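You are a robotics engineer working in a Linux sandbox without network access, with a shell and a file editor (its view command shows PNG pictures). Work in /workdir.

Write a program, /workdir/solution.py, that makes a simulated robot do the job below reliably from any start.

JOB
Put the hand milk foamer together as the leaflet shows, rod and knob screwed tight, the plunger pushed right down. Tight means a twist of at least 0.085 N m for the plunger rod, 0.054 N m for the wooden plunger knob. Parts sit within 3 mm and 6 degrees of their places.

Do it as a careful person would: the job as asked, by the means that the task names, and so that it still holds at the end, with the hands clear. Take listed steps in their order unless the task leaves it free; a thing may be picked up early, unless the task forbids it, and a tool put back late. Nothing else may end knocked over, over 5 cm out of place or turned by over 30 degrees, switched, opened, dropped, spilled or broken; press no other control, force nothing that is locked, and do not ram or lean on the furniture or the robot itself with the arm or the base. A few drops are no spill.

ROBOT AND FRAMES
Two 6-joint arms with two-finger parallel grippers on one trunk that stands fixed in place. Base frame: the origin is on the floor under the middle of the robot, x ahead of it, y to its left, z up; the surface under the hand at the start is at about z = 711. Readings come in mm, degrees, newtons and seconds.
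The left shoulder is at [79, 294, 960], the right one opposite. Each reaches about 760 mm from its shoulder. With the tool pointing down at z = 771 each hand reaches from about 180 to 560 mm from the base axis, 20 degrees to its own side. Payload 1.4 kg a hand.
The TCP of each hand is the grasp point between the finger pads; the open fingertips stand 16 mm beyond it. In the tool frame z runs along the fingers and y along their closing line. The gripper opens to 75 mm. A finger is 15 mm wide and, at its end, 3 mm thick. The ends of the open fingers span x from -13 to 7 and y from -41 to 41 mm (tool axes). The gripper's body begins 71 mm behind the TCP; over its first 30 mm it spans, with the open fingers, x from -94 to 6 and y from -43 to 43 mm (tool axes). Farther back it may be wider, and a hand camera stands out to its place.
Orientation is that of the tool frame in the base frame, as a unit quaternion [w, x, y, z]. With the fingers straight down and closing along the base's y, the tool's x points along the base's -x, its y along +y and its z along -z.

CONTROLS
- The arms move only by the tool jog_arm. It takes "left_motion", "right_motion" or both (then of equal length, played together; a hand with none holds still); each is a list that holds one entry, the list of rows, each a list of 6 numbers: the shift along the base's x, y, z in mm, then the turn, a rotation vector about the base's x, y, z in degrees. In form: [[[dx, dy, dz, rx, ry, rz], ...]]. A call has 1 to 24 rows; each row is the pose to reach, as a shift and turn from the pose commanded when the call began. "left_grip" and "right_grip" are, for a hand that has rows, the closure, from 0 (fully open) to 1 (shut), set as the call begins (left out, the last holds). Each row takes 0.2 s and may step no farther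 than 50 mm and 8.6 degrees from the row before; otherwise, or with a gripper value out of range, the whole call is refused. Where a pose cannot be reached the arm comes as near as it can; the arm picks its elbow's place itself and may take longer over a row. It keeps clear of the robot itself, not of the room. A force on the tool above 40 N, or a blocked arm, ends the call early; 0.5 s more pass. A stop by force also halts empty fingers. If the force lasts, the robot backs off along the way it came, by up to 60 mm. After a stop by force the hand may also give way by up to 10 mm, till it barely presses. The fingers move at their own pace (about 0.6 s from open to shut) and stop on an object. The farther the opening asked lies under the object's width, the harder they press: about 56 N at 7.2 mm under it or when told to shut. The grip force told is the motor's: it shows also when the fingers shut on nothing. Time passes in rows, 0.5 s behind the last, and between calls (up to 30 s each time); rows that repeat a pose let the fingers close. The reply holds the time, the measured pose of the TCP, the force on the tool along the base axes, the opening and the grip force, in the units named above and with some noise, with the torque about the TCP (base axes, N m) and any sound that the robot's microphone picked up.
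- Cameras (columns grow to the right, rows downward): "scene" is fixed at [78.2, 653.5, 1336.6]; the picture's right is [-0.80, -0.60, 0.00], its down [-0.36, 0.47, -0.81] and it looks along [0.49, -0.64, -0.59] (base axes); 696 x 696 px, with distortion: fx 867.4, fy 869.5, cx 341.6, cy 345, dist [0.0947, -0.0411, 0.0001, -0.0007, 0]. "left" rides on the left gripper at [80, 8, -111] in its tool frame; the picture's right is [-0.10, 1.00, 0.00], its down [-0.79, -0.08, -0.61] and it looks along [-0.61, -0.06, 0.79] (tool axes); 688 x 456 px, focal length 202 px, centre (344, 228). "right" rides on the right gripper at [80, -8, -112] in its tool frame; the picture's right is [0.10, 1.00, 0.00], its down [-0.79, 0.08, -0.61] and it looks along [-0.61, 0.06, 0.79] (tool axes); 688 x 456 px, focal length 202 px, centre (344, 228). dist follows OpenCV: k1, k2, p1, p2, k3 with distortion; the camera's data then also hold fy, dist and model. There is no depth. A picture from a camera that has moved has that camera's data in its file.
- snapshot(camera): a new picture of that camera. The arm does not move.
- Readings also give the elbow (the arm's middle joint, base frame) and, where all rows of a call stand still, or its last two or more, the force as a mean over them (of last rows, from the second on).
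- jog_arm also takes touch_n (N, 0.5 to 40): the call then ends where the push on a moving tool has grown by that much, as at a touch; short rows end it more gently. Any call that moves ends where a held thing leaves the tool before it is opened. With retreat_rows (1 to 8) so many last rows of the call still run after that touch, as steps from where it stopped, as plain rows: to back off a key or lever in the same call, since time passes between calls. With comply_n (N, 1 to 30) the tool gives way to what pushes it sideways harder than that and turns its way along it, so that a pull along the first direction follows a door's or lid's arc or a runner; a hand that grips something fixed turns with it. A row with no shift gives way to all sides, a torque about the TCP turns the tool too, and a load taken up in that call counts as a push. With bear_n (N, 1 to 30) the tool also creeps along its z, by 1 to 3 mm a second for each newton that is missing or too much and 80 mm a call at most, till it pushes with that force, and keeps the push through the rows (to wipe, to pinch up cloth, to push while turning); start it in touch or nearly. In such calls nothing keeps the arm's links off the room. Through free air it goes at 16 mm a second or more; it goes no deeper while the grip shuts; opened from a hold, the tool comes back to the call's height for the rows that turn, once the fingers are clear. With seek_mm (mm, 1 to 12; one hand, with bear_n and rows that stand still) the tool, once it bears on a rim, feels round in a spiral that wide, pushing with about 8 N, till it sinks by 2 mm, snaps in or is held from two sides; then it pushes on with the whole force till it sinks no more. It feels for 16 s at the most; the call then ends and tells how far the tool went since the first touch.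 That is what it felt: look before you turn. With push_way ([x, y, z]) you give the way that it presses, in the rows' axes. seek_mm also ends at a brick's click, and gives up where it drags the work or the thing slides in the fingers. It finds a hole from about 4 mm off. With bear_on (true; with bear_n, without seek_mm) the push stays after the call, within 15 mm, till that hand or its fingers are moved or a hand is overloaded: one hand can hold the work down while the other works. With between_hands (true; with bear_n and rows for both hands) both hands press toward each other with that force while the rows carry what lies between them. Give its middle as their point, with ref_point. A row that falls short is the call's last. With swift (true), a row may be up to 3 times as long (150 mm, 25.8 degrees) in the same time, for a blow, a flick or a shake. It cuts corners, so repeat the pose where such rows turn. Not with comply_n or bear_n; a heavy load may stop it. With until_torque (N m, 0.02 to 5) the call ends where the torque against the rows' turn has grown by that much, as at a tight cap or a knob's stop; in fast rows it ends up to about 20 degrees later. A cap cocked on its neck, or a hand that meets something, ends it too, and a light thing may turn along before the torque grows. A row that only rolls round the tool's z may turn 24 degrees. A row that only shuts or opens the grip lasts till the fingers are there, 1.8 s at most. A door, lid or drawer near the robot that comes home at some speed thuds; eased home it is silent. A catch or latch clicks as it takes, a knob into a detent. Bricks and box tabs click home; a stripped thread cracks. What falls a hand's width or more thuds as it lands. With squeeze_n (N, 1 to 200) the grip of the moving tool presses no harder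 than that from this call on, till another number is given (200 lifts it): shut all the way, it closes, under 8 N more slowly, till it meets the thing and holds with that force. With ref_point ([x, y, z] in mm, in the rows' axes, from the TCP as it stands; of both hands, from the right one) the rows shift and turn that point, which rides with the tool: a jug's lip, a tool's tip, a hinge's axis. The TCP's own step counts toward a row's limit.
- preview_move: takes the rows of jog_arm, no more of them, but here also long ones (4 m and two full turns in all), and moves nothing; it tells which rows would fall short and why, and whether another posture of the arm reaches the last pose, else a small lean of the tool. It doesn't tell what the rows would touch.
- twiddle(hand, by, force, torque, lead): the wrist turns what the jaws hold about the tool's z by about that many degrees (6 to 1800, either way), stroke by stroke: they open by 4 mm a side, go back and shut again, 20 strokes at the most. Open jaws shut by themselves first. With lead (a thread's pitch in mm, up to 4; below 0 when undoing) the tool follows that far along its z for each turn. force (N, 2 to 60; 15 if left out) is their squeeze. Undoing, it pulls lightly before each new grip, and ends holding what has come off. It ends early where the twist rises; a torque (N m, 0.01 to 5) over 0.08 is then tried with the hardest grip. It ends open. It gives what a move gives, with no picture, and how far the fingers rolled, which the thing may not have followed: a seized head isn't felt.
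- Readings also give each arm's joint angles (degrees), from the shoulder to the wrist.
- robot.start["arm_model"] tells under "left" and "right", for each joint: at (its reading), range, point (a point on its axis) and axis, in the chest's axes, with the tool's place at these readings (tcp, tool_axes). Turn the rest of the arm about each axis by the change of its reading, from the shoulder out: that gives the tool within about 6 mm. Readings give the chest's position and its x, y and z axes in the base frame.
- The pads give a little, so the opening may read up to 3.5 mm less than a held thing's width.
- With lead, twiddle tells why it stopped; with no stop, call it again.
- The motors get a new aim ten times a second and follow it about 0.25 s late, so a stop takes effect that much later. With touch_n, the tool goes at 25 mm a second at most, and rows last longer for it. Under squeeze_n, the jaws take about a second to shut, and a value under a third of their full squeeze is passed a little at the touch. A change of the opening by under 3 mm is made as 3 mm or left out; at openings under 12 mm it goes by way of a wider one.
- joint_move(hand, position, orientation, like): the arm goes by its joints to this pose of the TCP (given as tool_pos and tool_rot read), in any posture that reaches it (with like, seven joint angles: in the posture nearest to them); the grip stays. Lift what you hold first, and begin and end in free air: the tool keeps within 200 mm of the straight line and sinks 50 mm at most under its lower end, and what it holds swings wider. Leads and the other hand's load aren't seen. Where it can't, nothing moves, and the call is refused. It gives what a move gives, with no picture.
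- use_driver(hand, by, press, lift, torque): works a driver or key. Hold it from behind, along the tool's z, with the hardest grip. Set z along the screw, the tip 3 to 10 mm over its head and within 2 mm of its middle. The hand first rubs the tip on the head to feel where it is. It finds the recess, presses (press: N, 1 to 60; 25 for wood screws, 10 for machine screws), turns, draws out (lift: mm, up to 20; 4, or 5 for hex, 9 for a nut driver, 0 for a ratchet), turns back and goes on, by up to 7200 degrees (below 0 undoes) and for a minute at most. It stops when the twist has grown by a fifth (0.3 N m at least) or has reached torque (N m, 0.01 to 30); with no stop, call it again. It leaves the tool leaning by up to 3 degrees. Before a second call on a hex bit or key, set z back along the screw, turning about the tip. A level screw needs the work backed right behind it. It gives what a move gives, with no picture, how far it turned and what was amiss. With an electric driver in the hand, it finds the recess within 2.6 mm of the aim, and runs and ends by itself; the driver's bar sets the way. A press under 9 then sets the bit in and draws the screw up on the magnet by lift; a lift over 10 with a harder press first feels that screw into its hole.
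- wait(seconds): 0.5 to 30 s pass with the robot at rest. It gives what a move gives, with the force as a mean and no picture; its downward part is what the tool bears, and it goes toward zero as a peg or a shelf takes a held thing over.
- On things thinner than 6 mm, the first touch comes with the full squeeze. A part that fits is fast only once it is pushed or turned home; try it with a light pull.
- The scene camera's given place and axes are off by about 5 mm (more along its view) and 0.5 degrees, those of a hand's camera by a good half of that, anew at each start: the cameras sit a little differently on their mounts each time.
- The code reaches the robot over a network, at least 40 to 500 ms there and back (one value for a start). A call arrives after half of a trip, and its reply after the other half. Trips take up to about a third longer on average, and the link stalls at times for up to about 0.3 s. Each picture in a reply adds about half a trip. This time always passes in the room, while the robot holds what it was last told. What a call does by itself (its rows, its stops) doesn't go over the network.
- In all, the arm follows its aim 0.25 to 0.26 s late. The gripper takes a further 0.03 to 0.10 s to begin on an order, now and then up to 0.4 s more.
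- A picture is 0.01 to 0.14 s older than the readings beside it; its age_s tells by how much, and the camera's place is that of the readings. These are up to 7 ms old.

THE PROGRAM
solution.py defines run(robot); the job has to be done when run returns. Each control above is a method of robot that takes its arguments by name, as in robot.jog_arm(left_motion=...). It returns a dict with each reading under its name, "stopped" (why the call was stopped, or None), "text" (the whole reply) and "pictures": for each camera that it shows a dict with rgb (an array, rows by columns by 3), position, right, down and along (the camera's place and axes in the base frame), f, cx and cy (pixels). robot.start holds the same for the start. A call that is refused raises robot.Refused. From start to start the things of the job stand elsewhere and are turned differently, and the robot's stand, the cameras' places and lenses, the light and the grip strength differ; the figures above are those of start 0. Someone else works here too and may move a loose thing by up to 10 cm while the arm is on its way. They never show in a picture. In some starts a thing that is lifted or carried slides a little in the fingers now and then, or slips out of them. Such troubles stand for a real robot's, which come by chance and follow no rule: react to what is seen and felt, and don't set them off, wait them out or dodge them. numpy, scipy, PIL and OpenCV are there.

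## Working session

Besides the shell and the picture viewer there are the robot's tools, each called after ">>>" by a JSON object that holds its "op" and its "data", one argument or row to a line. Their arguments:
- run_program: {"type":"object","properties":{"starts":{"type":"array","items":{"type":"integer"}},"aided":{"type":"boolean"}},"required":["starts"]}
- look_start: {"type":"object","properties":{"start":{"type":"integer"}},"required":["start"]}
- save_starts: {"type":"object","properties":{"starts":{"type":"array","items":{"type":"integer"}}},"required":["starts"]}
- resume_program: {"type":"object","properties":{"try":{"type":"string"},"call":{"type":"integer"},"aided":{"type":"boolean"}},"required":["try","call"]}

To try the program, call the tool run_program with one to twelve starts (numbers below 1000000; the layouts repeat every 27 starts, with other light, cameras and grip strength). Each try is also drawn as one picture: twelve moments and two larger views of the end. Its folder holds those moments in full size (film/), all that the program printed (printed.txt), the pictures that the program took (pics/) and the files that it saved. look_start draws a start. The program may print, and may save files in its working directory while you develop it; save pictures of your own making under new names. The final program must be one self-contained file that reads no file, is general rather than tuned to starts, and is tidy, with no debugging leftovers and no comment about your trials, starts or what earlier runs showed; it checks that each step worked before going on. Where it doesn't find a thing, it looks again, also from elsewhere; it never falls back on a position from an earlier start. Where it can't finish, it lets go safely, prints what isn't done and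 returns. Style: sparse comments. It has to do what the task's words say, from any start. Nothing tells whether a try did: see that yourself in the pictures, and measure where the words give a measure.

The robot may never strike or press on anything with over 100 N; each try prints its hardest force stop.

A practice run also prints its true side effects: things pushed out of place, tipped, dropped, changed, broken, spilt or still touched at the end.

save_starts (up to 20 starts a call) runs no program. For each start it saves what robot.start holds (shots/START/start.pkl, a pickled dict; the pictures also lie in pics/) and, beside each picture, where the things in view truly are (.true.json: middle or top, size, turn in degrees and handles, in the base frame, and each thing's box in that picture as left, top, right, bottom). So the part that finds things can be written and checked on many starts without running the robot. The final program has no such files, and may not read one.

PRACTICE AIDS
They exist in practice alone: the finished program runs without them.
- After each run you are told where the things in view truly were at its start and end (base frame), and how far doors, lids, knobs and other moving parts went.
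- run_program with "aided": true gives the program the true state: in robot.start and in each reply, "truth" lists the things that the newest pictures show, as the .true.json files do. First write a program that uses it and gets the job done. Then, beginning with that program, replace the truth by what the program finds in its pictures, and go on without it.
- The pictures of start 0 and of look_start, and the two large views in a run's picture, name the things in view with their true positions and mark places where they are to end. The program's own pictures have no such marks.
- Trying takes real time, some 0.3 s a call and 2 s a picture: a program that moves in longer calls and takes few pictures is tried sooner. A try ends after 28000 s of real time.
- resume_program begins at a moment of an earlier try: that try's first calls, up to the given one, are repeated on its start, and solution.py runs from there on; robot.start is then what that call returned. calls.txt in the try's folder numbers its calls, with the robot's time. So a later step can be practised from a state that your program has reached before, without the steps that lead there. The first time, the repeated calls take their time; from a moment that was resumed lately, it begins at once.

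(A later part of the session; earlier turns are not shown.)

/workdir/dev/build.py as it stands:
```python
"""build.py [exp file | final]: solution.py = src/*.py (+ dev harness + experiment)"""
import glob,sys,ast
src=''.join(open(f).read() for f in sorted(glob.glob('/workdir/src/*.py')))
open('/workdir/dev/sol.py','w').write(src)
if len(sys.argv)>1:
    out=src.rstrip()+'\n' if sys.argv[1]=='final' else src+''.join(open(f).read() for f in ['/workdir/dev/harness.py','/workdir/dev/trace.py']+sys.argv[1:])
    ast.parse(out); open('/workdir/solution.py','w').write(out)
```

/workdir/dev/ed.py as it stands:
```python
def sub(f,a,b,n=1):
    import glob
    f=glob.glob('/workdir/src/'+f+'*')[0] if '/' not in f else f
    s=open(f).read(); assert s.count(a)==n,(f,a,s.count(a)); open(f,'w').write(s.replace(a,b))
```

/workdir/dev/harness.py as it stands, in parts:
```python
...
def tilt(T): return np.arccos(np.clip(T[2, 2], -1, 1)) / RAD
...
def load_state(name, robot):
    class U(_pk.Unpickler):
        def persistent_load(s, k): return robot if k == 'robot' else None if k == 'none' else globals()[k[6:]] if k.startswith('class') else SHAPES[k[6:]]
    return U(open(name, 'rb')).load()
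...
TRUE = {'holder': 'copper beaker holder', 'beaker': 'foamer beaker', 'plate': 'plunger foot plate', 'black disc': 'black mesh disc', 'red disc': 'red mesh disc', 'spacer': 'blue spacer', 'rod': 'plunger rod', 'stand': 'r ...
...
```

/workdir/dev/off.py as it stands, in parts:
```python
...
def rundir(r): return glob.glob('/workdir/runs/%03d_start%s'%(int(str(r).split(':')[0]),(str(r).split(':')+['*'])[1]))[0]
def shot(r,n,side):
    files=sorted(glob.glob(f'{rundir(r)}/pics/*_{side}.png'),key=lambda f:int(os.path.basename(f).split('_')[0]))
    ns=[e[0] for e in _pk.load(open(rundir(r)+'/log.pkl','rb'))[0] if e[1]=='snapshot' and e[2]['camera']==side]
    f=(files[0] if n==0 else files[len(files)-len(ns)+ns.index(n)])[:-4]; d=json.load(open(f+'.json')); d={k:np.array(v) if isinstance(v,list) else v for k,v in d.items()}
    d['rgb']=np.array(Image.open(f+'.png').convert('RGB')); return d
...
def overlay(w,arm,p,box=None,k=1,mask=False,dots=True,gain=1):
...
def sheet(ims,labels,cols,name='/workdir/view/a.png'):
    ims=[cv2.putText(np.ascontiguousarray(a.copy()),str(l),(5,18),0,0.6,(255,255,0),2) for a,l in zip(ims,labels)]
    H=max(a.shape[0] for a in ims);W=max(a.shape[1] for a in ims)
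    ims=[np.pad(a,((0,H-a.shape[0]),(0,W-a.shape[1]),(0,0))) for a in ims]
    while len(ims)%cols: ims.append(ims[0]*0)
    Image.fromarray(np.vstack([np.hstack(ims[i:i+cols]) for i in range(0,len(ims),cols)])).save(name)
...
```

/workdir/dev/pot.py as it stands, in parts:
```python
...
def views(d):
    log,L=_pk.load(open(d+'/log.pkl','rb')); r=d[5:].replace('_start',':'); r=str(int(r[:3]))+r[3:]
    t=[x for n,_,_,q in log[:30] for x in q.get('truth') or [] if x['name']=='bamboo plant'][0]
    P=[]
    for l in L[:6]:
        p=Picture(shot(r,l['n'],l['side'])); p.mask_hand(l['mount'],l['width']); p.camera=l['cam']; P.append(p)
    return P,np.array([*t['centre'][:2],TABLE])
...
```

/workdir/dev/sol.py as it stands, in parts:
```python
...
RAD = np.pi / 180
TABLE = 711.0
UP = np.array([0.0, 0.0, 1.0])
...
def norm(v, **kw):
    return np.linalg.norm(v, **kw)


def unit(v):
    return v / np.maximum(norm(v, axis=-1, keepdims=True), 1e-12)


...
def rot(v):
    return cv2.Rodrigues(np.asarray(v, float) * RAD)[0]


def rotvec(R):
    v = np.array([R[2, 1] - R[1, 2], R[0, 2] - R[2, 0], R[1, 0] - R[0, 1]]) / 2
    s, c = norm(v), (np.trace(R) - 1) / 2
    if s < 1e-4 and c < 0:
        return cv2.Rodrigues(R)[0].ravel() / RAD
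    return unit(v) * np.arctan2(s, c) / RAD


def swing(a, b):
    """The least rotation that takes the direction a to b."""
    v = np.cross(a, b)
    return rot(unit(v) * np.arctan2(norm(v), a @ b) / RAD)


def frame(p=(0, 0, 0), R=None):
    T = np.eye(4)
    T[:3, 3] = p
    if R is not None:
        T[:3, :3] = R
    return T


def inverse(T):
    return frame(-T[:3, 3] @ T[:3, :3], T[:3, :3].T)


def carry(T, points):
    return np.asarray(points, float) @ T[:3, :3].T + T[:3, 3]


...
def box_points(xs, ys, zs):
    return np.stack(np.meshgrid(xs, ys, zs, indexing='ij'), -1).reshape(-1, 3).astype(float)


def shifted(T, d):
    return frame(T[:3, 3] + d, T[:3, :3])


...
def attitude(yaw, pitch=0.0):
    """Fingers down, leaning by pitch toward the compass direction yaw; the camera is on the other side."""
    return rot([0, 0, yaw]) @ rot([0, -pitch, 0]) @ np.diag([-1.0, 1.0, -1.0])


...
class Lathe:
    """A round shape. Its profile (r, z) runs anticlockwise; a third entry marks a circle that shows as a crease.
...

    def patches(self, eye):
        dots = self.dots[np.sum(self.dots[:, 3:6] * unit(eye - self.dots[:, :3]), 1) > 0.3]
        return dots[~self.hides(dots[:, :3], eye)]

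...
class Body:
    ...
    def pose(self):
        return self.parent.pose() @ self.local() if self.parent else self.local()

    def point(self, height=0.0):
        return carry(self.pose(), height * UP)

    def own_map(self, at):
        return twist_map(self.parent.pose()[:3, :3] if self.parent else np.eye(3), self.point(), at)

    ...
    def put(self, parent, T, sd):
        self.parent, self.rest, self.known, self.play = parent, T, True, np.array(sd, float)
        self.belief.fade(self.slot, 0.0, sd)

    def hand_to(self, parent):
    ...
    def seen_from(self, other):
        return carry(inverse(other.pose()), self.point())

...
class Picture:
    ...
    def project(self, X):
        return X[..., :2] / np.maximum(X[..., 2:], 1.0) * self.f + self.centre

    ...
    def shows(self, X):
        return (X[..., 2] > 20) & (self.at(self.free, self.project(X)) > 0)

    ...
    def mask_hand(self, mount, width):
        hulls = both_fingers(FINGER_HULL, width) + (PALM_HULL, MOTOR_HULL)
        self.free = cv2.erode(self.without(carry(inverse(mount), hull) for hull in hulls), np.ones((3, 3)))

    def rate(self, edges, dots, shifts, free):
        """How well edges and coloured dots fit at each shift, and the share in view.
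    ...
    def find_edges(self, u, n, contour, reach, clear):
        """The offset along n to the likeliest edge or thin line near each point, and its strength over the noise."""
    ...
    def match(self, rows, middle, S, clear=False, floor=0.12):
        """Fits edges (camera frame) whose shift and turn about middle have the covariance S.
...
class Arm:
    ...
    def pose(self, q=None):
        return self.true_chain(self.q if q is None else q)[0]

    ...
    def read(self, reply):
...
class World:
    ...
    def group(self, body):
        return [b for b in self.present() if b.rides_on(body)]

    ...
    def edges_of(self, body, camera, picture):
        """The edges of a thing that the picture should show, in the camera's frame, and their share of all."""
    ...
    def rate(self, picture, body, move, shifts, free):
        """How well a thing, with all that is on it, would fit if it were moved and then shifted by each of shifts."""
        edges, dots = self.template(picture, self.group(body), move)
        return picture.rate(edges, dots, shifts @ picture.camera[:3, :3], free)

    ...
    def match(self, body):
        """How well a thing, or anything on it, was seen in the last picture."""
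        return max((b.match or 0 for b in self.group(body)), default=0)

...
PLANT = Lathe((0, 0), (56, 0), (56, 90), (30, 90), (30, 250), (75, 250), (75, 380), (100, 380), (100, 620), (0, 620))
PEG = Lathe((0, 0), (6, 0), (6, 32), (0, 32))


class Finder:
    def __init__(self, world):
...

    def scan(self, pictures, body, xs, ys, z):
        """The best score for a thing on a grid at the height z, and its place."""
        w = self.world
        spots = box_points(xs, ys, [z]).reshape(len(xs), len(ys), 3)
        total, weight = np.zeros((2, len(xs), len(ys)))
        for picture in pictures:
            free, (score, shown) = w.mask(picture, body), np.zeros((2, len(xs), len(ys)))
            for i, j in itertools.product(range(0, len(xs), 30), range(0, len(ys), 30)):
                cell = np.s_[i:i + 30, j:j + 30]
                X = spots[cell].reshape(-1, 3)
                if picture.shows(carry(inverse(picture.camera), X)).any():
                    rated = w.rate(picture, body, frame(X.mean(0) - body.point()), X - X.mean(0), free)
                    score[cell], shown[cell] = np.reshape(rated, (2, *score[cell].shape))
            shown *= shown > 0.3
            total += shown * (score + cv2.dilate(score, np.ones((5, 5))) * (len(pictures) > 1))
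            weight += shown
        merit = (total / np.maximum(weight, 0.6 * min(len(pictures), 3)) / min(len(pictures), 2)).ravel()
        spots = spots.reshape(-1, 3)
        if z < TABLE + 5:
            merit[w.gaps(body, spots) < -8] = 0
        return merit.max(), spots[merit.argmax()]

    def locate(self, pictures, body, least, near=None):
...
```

```bash
cd /workdir; python3 - <<'E'
exec(open('dev/ed.py').read())
sub('a_', '''def frame(p=(0, 0, 0), R=None):''', '''def leaning(yaw, tilt):
    """The rotation that tips an upright thing toward the compass direction yaw."""
    return rot([0, 0, yaw]) @ rot([0, tilt, 0])


def frame(p=(0, 0, 0), R=None):''')
sub('a_', "    return rot([0, 0, yaw]) @ rot([0, -pitch, 0]) @ np.diag([-1.0, 1.0, -1.0])", "    return leaning(yaw, -pitch) @ np.diag([-1.0, 1.0, -1.0])")
sub('a_', '''    def patches(self, eye):''', '''    def rests_at(self, tilt):
        """The height of the middle of its foot when it touches the table at that tilt."""
        return TABLE + np.max(self.corner @ [np.sin(tilt * RAD), -np.cos(tilt * RAD)])

    def patches(self, eye):''')
sub('a_', '''    def own_map(self, at):''', '''    def tilt(self):
        return norm(rotvec(swing(UP, self.pose()[:3, 2])))

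    def own_map(self, at):''')
sub('e_', '''PEG = Lathe((0, 0), (6, 0), (6, 32), (0, 32))
''', '''PEG = Lathe((0, 0), (6, 0), (6, 32), (0, 32))
# The tilts at which things come to rest when they fall over; the holder leans toward its handle.
FALLEN = {'holder': (38,), 'beaker': (90,), 'plate': (90,), 'spacer': (90,), 'rod': (92.5,), 'knob': (60, 90)}
''')
sub('e_', '''    def scan(self, pictures, body, xs, ys, z):
        """The best score for a thing on a grid at the height z, and its place."""
''', '''    def scan(self, pictures, body, xs, ys, z, R=np.eye(3)):
        """The best score for a thing with the axes R on a grid at the height z, and its pose there."""
''')
sub('e_', "rated = w.rate(picture, body, frame(X.mean(0) - body.point()), X - X.mean(0), free)", "rated = w.rate(picture, body, frame(X.mean(0), R) @ inverse(body.pose()), X - X.mean(0), free)")
sub('e_', "        return merit.max(), spots[merit.argmax()]\n", "        return merit.max(), frame(spots[merit.argmax()], R)\n")
E
cat > dev/fallbench.py <<'E'
exec(open('/workdir/dev/off.py').read().split("\nif __na"+"me__")[0])
def load(s):
    r=f'40:{s}'; d=rundir(r); n=max(int(os.path.basename(f)[2:-4]) for f in glob.glob(d+'/cp*.pkl'))
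    j=load_state(f'{d}/cp{n}.pkl',None); w=j.world; keep,truth=_pk.load(open(d+'/views.pkl','rb'))
    for k in [k for k in w.fixtures if k[0]=='x']: del w.fixtures[k]
    V=[]
    for side,q,n,cam,mount,width,*name in keep:
        p=Picture(shot(r,n,side)); p.mask_hand(mount,width); p.camera=cam; p.n=n; V.append((w.left if side=='left' else w.right,q,p,name[0] if name else None))
    return j,w,V,truth
if __name__=='__main__':
    ims=[];L=[]
    for s in (0,2,12,21):
        j,w,V,truth=load(s)
        for name in sys.argv[1].split(','):
            c=np.array(truth[TRUE[name]]['centre']); row=[]
            for a,q,p,nm in V:
                X=carry(inverse(p.camera),c); u=p.project(X)
                if p.shows(X) and nm in (None,name): row.append((norm(X),p,u))
            for d,p,u in sorted(row,key=lambda r:r[0])[:3]:
                h=float(sys.argv[2])*p.f/d; im=overlay(type('W',(),dict(present=lambda s:[]))(),a,p,(u[0]-h,u[1]-h,u[0]+h,u[1]+h),200/h,dots=False)
                ims.append(im[::-1,::-1]); L.append(f'{s} {name} {d:.0f} t{truth[TRUE[name]].get("tilt")}')
    sheet(ims,L,3)
E
python3 dev/fallbench.py beaker 110
```

```text
(no output)
```

View /workdir/view/a.png

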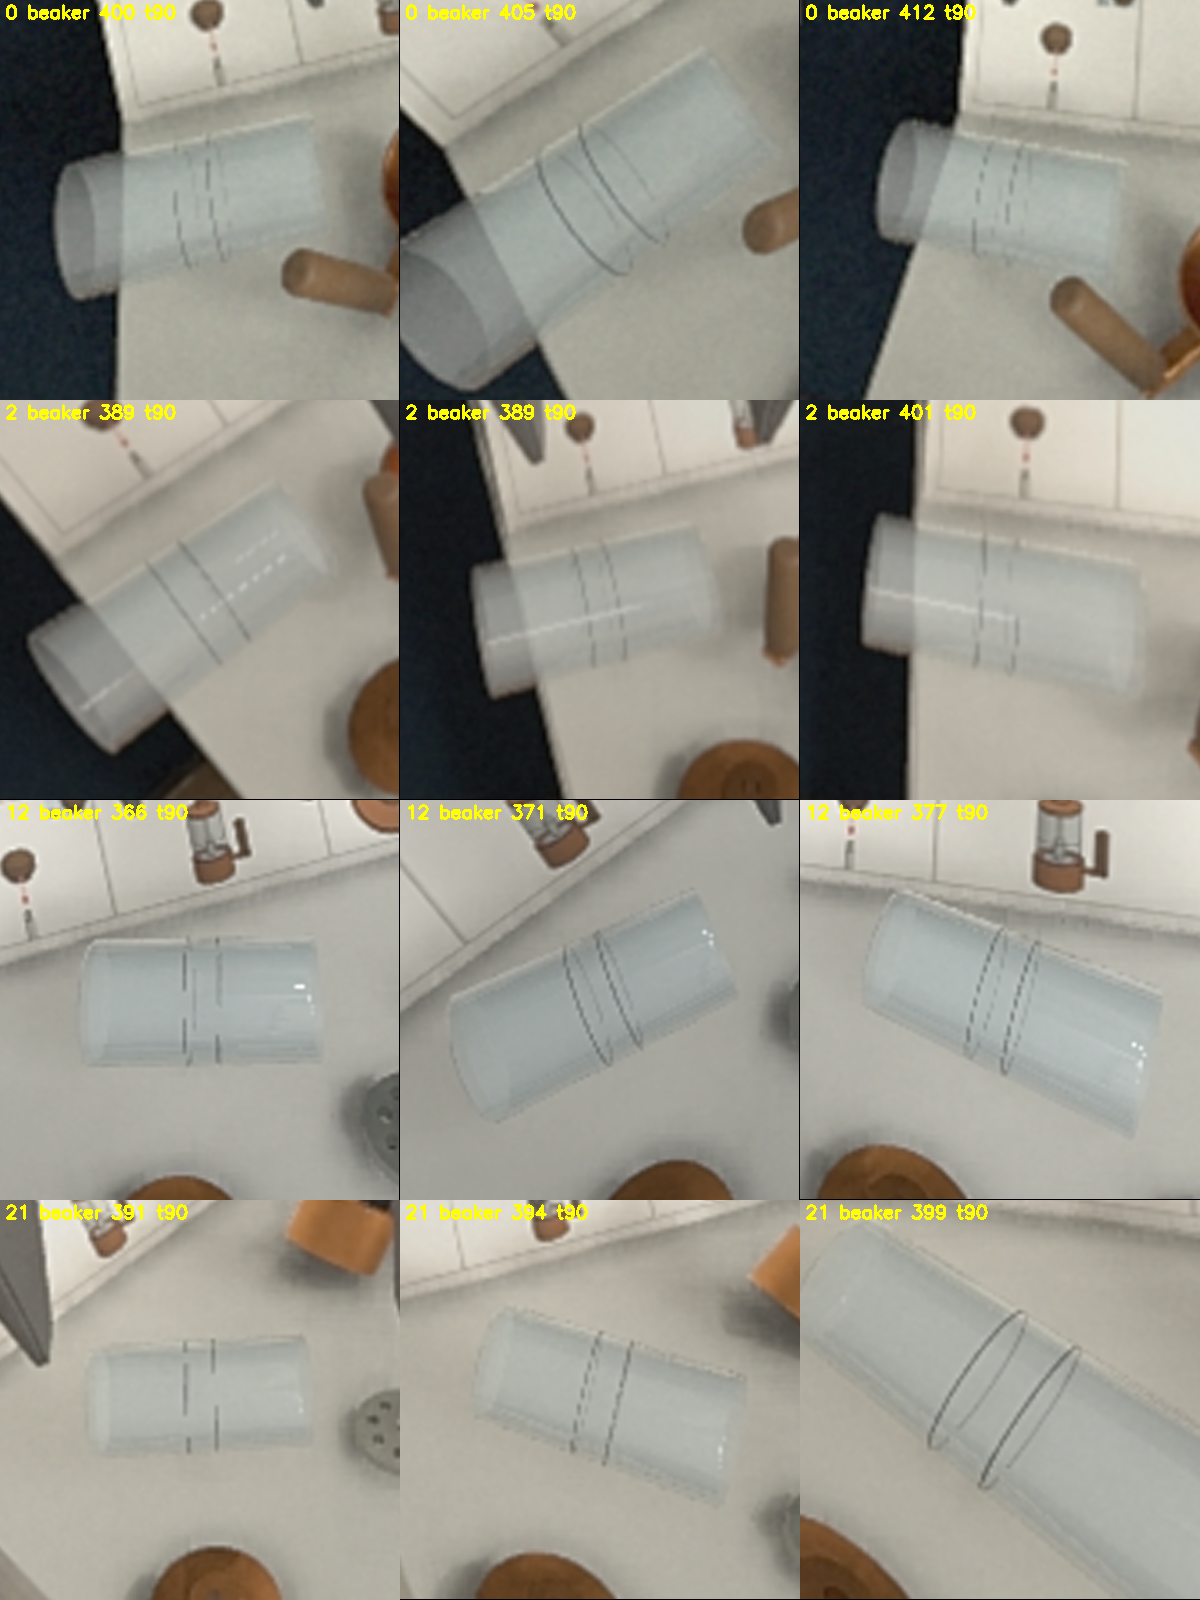

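```bash
cd /workdir; cat > dev/fb2.py <<'E'
exec(open('/workdir/dev/fallbench.py').read().split("\nif __na"+"me__")[0])
def rank(j,pics,b,xs,ys,step=None):
    w=j.world; out=[]; h=w['handle']; b.known=True
    step=step or np.clip(800/max(x.seen_from(b)[2]+x.shape.height for x in w.group(b)),6,30)
    for tilt in (0,)+FALLEN[b.name]:
        h.known=b is not h.parent or tilt>0
        r=[j.finder.scan(pics,b,xs,ys,b.shape.rests_at(tilt),leaning(yaw,tilt))+(yaw,) for yaw in (np.arange(0,360,step) if tilt else [0])]
        r.sort(key=lambda v:-v[0]); s,T,yaw=r[0]; s2=max([v[0] for v in r if abs((v[2]-yaw+180)%360-180)>100],default=0)
        out.append(f't{tilt} {s:.2f}/{s2:.2f} y{yaw:.0f} {carry(T,b.shape.height/2*UP)[:2].round()}')
    b.known=False; h.known=True; return ' | '.join(out)
for s in eval(sys.argv[1]):
    j,w,V,truth=load(s); tour=[p for a,q,p,nm in V if nm is None]
    for name in sys.argv[2].split(','):
        b=w[name]; t=truth[TRUE[name]]; b.known=False; b.parent=None if b.parent is None else b.hand_to(None); t0=_tm.time()
        print(s,name,t['centre'],t.get('tilt'))
        if len(sys.argv)>3: xs,ys=np.arange(w.front,w.back,3.),np.arange(-480,w.left_end,3.)
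        else: xs,ys=(c+np.arange(-88,88,3.) for c in t['centre'][:2])
        print('   tour',rank(j,tour,b,xs,ys),'%.0fs'%(_tm.time()-t0),flush=True)
        near=[p for a,q,p,nm in V if nm==name]; xs,ys=(c+np.arange(-22,22,1.5) for c in t['centre'][:2])
        for ps in ([[p] for p in near]+[near[:2],near[2:]] if near else []):
            if ps: print('   near',len(ps),rank(j,ps,b,xs,ys,15),flush=True)
E
(python3 dev/fb2.py 0,2 holder,spacer,knob,rod,beaker > /tmp/a.txt 2>&1 & sleep 2; python3 dev/fb2.py 12,21 holder,spacer,knob,rod,beaker > /tmp/b.txt 2>&1; wait); cat /tmp/a.txt /tmp/b.txt
```

```text
0 holder [504.0, 213.0, 758.0] 38
   tour t0 0.20/0.00 y0 [524. 185.] | t38 0.45/0.07 y112 [513. 181.] 7s
0 spacer [537.0, -108.0, 716.0] 0
   tour t0 0.39/0.00 y0 [ 536. -112.] | t90 0.29/0.28 y150 [ 535. -112.] 1s
   near 1 t0 0.06/0.00 y0 [ 534. -110.] | t90 0.25/0.17 y15 [ 533. -114.]
   near 1 t0 0.50/0.00 y0 [ 536. -110.] | t90 0.34/0.33 y300 [ 536. -112.]
   near 1 t0 0.60/0.00 y0 [ 536. -110.] | t90 0.39/0.37 y195 [ 531. -112.]
   near 1 t0 0.55/0.00 y0 [ 536. -110.] | t90 0.41/0.38 y120 [ 534. -106.]
   near 2 t0 0.28/0.00 y0 [ 536. -110.] | t90 0.21/0.20 y15 [ 533. -114.]
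   near 2 t0 0.58/0.00 y0 [ 536. -110.] | t90 0.31/0.31 y120 [ 534. -108.]
0 knob [518.0, -188.0, 723.0] 0
   tour t0 0.56/0.00 y0 [ 517. -192.] | t60 0.51/0.50 y150 [ 517. -193.] | t90 0.52/0.52 y240 [ 517. -191.] 1s
   near 1 t0 0.60/0.00 y0 [ 517. -192.] | t60 0.57/0.52 y105 [ 517. -192.] | t90 0.54/0.52 y60 [ 517. -192.]
   near 1 t0 0.57/0.00 y0 [ 517. -192.] | t60 0.58/0.49 y120 [ 518. -192.] | t90 0.53/0.51 y90 [ 517. -192.]
   near 1 t0 0.65/0.00 y0 [ 517. -192.] | t60 0.64/0.55 y195 [ 517. -192.] | t90 0.61/0.53 y165 [ 517. -192.]
   near 1 t0 0.59/0.00 y0 [ 517. -192.] | t60 0.58/0.49 y105 [ 517. -192.] | t90 0.56/0.47 y90 [ 517. -192.]
   near 2 t0 0.58/0.00 y0 [ 517. -192.] | t60 0.57/0.52 y105 [ 517. -192.] | t90 0.52/0.51 y330 [ 517. -192.]
   near 2 t0 0.62/0.00 y0 [ 517. -192.] | t60 0.55/0.51 y165 [ 517. -192.] | t90 0.55/0.48 y165 [ 517. -192.]
0 rod [525.0, -370.0, 716.0] 92
   tour t0 0.07/0.00 y0 [ 518. -377.] | t92.5 0.49/0.41 y108 [ 524. -374.] 4s
0 beaker [556.0, 305.0, 741.0] 90
   tour t0 0.08/0.00 y0 [570. 298.] | t90 0.38/0.37 y83 [556. 304.] 6s
2 holder [511.0, 103.0, 758.0] 0
   tour t0 0.51/0.00 y0 [516.  87.] | t38 0.23/0.10 y138 [498. 101.] 8s
2 spacer [528.0, -147.0, 720.0] 90
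   tour t0 0.24/0.00 y0 [ 527. -145.] | t90 0.30/0.28 y270 [ 524. -144.] 1s
   near 1 t0 0.18/0.00 y0 [ 527. -146.] | t90 0.39/0.38 y75 [ 528. -146.]
   near 1 t0 0.25/0.00 y0 [ 526. -146.] | t90 0.42/0.40 y90 [ 526. -146.]
   near 1 t0 0.35/0.00 y0 [ 532. -144.] | t90 0.50/0.47 y255 [ 527. -145.]
   near 1 t0 0.27/0.00 y0 [ 526. -150.] | t90 0.44/0.39 y75 [ 525. -145.]
   near 2 t0 0.20/0.00 y0 [ 526. -146.] | t90 0.37/0.33 y75 [ 527. -146.]
   near 2 t0 0.24/0.00 y0 [ 530. -145.] | t90 0.42/0.39 y75 [ 527. -146.]
2 knob [464.0, -1.0, 724.0] 60
   tour t0 0.47/0.00 y0 [460.  -2.] | t60 0.50/0.47 y180 [461.  -2.] | t90 0.49/0.45 y150 [461.  -2.] 1s
   near 1 t0 0.45/0.00 y0 [457.  -0.] | t60 0.56/0.50 y150 [458.   0.] | t90 0.48/0.47 y270 [457.   0.]
   near 1 t0 0.52/0.00 y0 [460.  -0.] | t60 0.58/0.46 y75 [460.  -1.] | t90 0.49/0.48 y75 [460.  -0.]
   near 1 t0 0.49/0.00 y0 [462.  -0.] | t60 0.64/0.59 y135 [461.  -0.] | t90 0.60/0.59 y105 [461.  -0.]
   near 1 t0 0.49/0.00 y0 [462.  -0.] | t60 0.51/0.49 y315 [460.   1.] | t90 0.54/0.43 y345 [462.  -1.]
   near 2 t0 0.43/0.00 y0 [458.  -0.] | t60 0.48/0.46 y135 [460.  -0.] | t90 0.43/0.40 y135 [459.   1.]
   near 2 t0 0.49/0.00 y0 [462.  -0.] | t60 0.56/0.53 y135 [461.  -0.] | t90 0.54/0.51 y345 [462.  -1.]
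2 rod [500.0, -365.0, 716.0] 92
   tour t0 0.18/0.00 y0 [ 586. -279.] | t92.5 0.44/0.39 y36 [ 496. -363.] 5s
2 beaker [554.0, 215.0, 741.0] 90
   tour t0 0.08/0.00 y0 [565. 223.] | t90 0.38/0.38 y264 [550. 217.] 6s
12 holder [317.0, -371.0, 950.0] 37
   tour t0 0.00/0.00 y0 [ 280. -456.] | t38 0.03/0.02 y95 [ 324. -309.] 5s
12 spacer [494.0, 83.0, 716.0] 0
   tour t0 0.31/0.00 y0 [493.  79.] | t90 0.24/0.24 y300 [490.  84.] 1s
   near 1 t0 0.57/0.00 y0 [493.  79.] | t90 0.36/0.34 y210 [492.  78.]
   near 1 t0 0.52/0.00 y0 [493.  80.] | t90 0.35/0.35 y210 [493.  81.]
   near 1 t0 0.57/0.00 y0 [493.  80.] | t90 0.42/0.37 y150 [489.  83.]
   near 1 t0 0.58/0.00 y0 [493.  80.] | t90 0.41/0.38 y255 [492.  76.]
   near 2 t0 0.50/0.00 y0 [493.  79.] | t90 0.31/0.31 y30 [494.  80.]
   near 2 t0 0.57/0.00 y0 [493.  80.] | t90 0.23/0.23 y255 [492.  79.]
12 knob [489.0, -164.0, 725.0] 90
   tour t0 0.47/0.00 y0 [ 410. -123.] | t60 0.49/0.48 y270 [ 410. -122.] | t90 0.48/0.47 y90 [ 410. -122.] 1s
   near 1 t0 0.01/0.00 y0 [ 467. -142.] | t60 0.18/0.02 y90 [ 474. -135.] | t90 0.16/0.03 y90 [ 474. -134.]
   near 1 t0 0.12/0.00 y0 [ 474. -142.] | t60 0.47/0.31 y150 [ 473. -137.] | t90 0.48/0.10 y75 [ 472. -136.]
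   near 1 t0 0.02/0.00 y0 [ 490. -142.] | t60 0.05/0.02 y60 [ 516. -160.] | t90 0.12/0.02 y30 [ 521. -165.]
   near 1 t0 0.38/0.00 y0 [ 488. -168.] | t60 0.40/0.38 y300 [ 487. -167.] | t90 0.45/0.36 y30 [ 488. -168.]
   near 2 t0 0.10/0.00 y0 [ 474. -142.] | t60 0.39/0.30 y150 [ 473. -137.] | t90 0.39/0.08 y75 [ 472. -136.]
   near 2 t0 0.19/0.00 y0 [ 488. -168.] | t60 0.22/0.19 y300 [ 487. -167.] | t90 0.23/0.19 y30 [ 488. -168.]
12 rod [440.0, -285.0, 716.0] 92
   tour t0 0.16/0.00 y0 [ 526. -199.] | t92.5 0.43/0.37 y126 [ 439. -289.] 5s
12 beaker [516.0, 211.0, 741.0] 90
   tour t0 0.09/0.00 y0 [509. 180.] | t90 0.45/0.43 y70 [514. 207.] 6s
21 holder [489.0, -109.0, 758.0] 38
   tour t0 0.20/0.00 y0 [506. -77.] | t38 0.44/0.10 y260 [492. -80.] 8s
21 spacer [486.0, -234.0, 716.0] 0
   tour t0 0.40/0.00 y0 [ 485. -235.] | t90 0.33/0.29 y180 [ 483. -235.] 1s
   near 1 t0 0.50/0.00 y0 [ 486. -235.] | t90 0.36/0.33 y300 [ 486. -236.]
   near 1 t0 0.50/0.00 y0 [ 486. -235.] | t90 0.35/0.34 y75 [ 486. -236.]
   near 1 t0 0.57/0.00 y0 [ 486. -235.] | t90 0.36/0.36 y345 [ 481. -235.]
   near 1 t0 0.61/0.00 y0 [ 486. -235.] | t90 0.45/0.41 y225 [ 483. -239.]
   near 2 t0 0.50/0.00 y0 [ 486. -235.] | t90 0.34/0.32 y270 [ 486. -237.]
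   near 2 t0 0.59/0.00 y0 [ 486. -235.] | t90 0.33/0.31 y225 [ 483. -239.]
21 knob [537.0, -402.0, 725.0] 90
   tour t0 0.43/0.00 y0 [ 536. -403.] | t60 0.46/0.45 y210 [ 536. -402.] | t90 0.45/0.41 y150 [ 537. -403.] 1s
   near 1 t0 0.50/0.00 y0 [ 534. -404.] | t60 0.58/0.50 y120 [ 535. -404.] | t90 0.54/0.52 y135 [ 535. -403.]
   near 1 t0 0.52/0.00 y0 [ 534. -404.] | t60 0.56/0.51 y45 [ 535. -404.] | t90 0.51/0.51 y255 [ 536. -405.]
   near 1 t0 0.54/0.00 y0 [ 539. -403.] | t60 0.57/0.53 y180 [ 539. -403.] | t90 0.58/0.49 y180 [ 538. -403.]
   near 1 t0 0.50/0.00 y0 [ 534. -403.] | t60 0.58/0.54 y225 [ 536. -403.] | t90 0.56/0.52 y255 [ 536. -403.]
   near 2 t0 0.51/0.00 y0 [ 534. -404.] | t60 0.56/0.49 y120 [ 535. -404.] | t90 0.52/0.50 y135 [ 535. -403.]
   near 2 t0 0.50/0.00 y0 [ 536. -403.] | t60 0.54/0.49 y225 [ 536. -403.] | t90 0.54/0.47 y255 [ 536. -403.]
21 rod [427.0, -387.0, 716.0] 92
   tour t0 0.22/0.00 y0 [ 387. -352.] | t92.5 0.39/0.32 y144 [ 426. -388.] 5s
21 beaker [479.0, 82.0, 741.0] 90
   tour t0 0.07/0.00 y0 [454.  66.] | t90 0.40/0.37 y42 [479.  80.] 8s
```

```bash
cd /workdir; sed -i 's/key=lambda r:r\[0\])\[:3\]/key=lambda r:r[0])[:4]/; s/sheet(ims,L,3)/sheet(ims,L,4)/; s/200\/h,dots/170\/h,dots/' dev/fallbench.py; python3 dev/fallbench.py knob 24
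```

```text
(no output)
```

View /workdir/view/a.png

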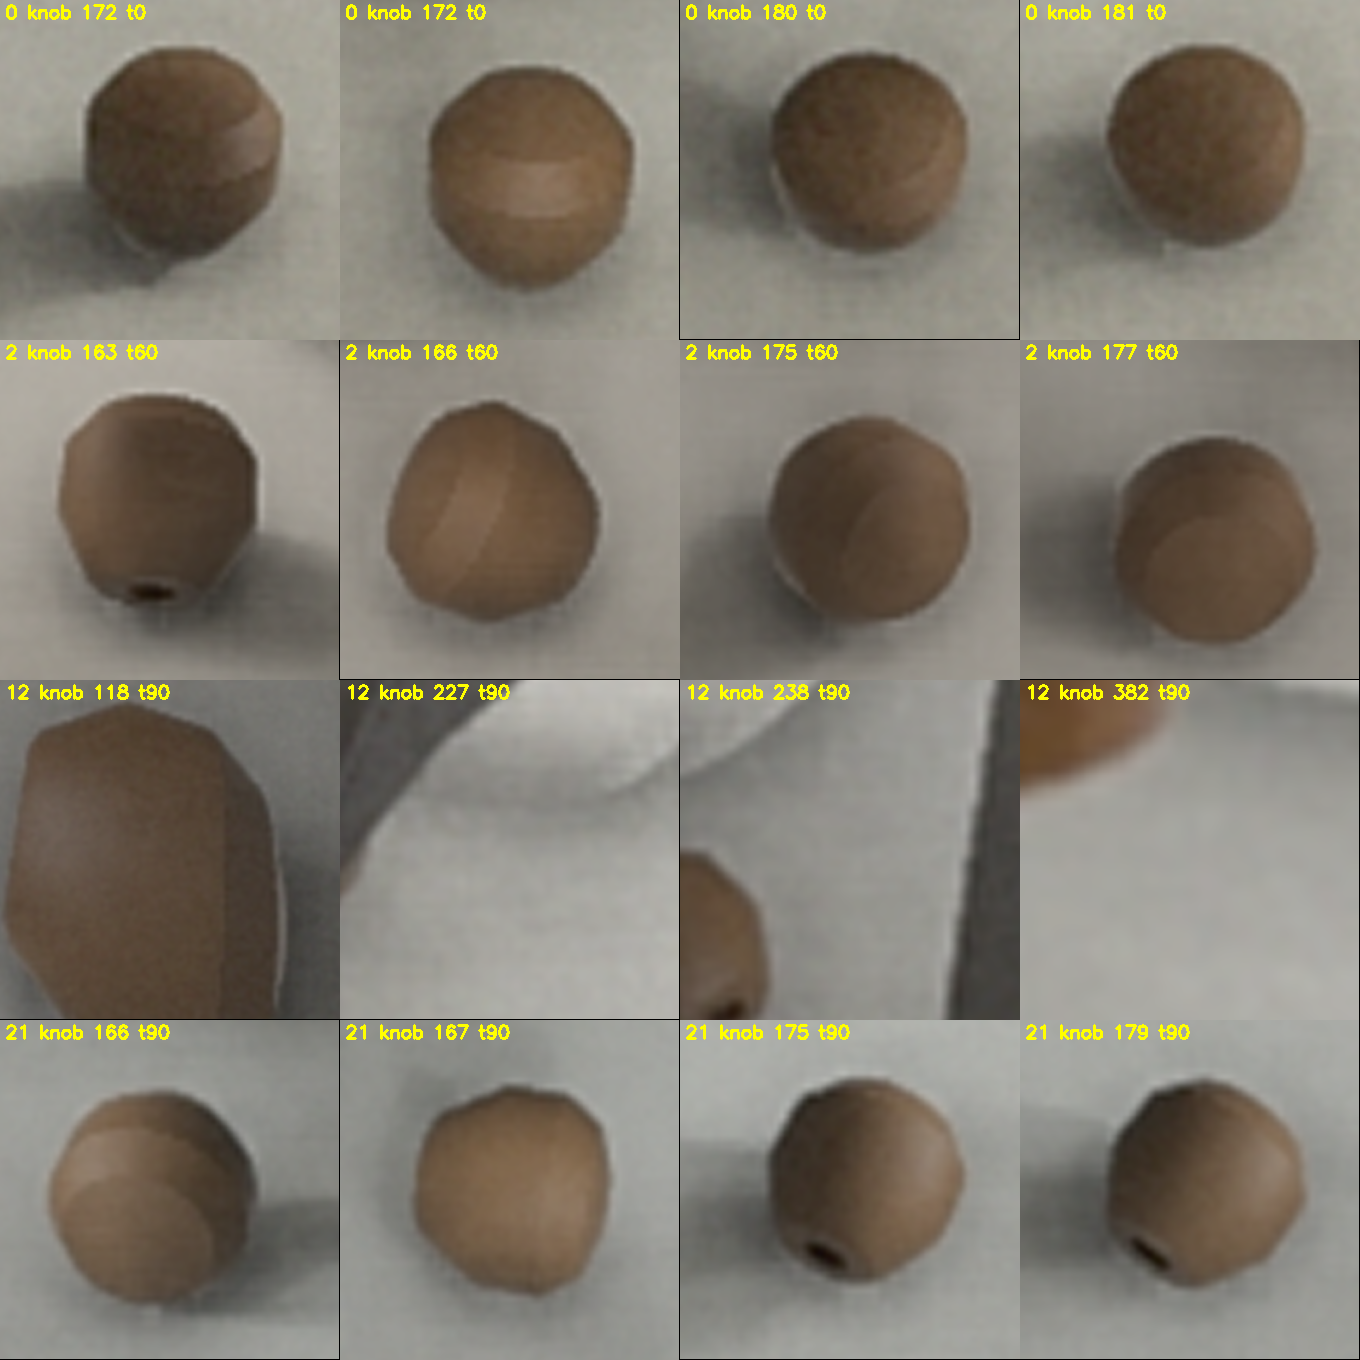

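```bash
cd /workdir; cat > dev/fb3.py <<'E'
exec(open('/workdir/dev/fallbench.py').read().split("\nif __na"+"me__")[0])
HOLE=Lathe((0,8),(2.8,8),(2.8,0,1),(7.65,0),(13.35,9.1),(13.35,17.8),(9.8,22.7),(0,25),wood=(4,5,6))
for s in (0,2,21):
  j,w,V,truth=load(s); b=w['knob']; t=truth[TRUE['knob']]; b.known=True; b.parent=None; c=np.array(t['centre'])
  near=[p for a,q,p,nm in V if nm=='knob']; print(s,t['centre'],t.get('tilt'))
  for shape in (b.shape,HOLE):
    b.shape=shape; res=[]; t0=_tm.time()
    span=np.arange(-7,7.1,.5); shifts=box_points(span,span,[0])
    for tilt,yaw in [(0,0)]+list(itertools.product((60,90),range(0,360,15))):
        R=leaning(yaw,tilt); T=frame(np.r_[(c-R@(12.5*UP))[:2],shape.rests_at(tilt)],R); b.put(None,T,np.ones(6)); sc=[];ms=[]
        for p in near:
            r=w.rate(p,b,np.eye(4),shifts,p.free)[0]; sc.append(r.max())
            b.put(None,shifted(T,shifts[r.argmax()]),np.ones(6))
            rows,_=w.edges_of(b,p.camera,p); mid=carry(inverse(p.camera),b.point(12.5))
            e,H,g,share=p.match(rows,mid,np.diag(np.square([1,1,1,.1,.1,.1])))
            Y=(rows[:,:3]-mid)@rot(e[3:]).T+mid+e[:3]; u=p.project(Y); n=unit(p.project(Y+.01*rows[:,3:6])-u)[:,::-1]*[-1,1]
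            off,st=p.find_edges(u,n,rows[:,6],2.5,False); out=np.sign(np.sum(n*(u-u.mean(0)),1)); off=off*out; off-=np.median(off)
            ms.append(np.mean(np.minimum(off**2,1))**.5); b.put(None,T,np.ones(6))
        res.append((np.mean(sc),np.mean(ms),tilt,yaw))
    print('  rate',' '.join('t%d y%d %.3f |'%(r[2],r[3],r[0]) for r in sorted(res,key=lambda r:-r[0])[:6]),'up %.3f'%res[0][0])
    print('  rms ',' '.join('t%d y%d %.3f |'%(r[2],r[3],r[1]) for r in sorted(res,key=lambda r:r[1])[:6]),'up %.3f'%res[0][1],'%.0fs'%(_tm.time()-t0))
E
python3 dev/fb3.py
```

```text
0 [518.0, -188.0, 723.0] 0
  rate t0 y0 0.611 | t60 y165 0.585 | t60 y150 0.578 | t60 y120 0.559 | t60 y180 0.557 | t60 y135 0.556 | up 0.611
  rms  t0 y0 0.262 | t60 y165 0.434 | t60 y150 0.453 | t60 y135 0.473 | t90 y75 0.494 | t60 y180 0.494 | up 0.262 2s
  rate t0 y0 0.611 | t60 y165 0.585 | t60 y150 0.578 | t60 y120 0.559 | t60 y180 0.557 | t60 y135 0.556 | up 0.611
  rms  t0 y0 0.262 | t60 y165 0.434 | t60 y150 0.453 | t60 y135 0.473 | t60 y180 0.494 | t60 y90 0.495 | up 0.262 2s
2 [464.0, -1.0, 724.0] 60
  rate t60 y135 0.571 | t60 y150 0.539 | t0 y0 0.529 | t60 y180 0.509 | t60 y165 0.506 | t60 y120 0.501 | up 0.529
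  rms  t60 y135 0.302 | t60 y150 0.408 | t90 y105 0.508 | t60 y105 0.514 | t60 y120 0.525 | t60 y165 0.527 | up 0.531 2s
  rate t60 y135 0.561 | t60 y150 0.530 | t0 y0 0.529 | t60 y180 0.493 | t90 y225 0.490 | t60 y165 0.489 | up 0.529
  rms  t60 y135 0.326 | t60 y150 0.425 | t60 y90 0.517 | t60 y120 0.521 | t60 y105 0.529 | t60 y165 0.530 | up 0.531 2s
21 [537.0, -402.0, 725.0] 90
  rate t90 y255 0.578 | t0 y0 0.551 | t90 y270 0.530 | t60 y135 0.529 | t60 y120 0.527 | t60 y225 0.524 | up 0.551
  rms  t90 y255 0.273 | t90 y270 0.409 | t60 y255 0.467 | t0 y0 0.487 | t90 y285 0.497 | t60 y135 0.503 | up 0.487 2s
  rate t90 y255 0.557 | t0 y0 0.551 | t60 y225 0.524 | t60 y195 0.518 | t60 y240 0.517 | t60 y255 0.515 | up 0.551
  rms  t90 y255 0.348 | t90 y270 0.463 | t60 y255 0.467 | t0 y0 0.487 | t60 y135 0.508 | t60 y240 0.521 | up 0.487 2s
```

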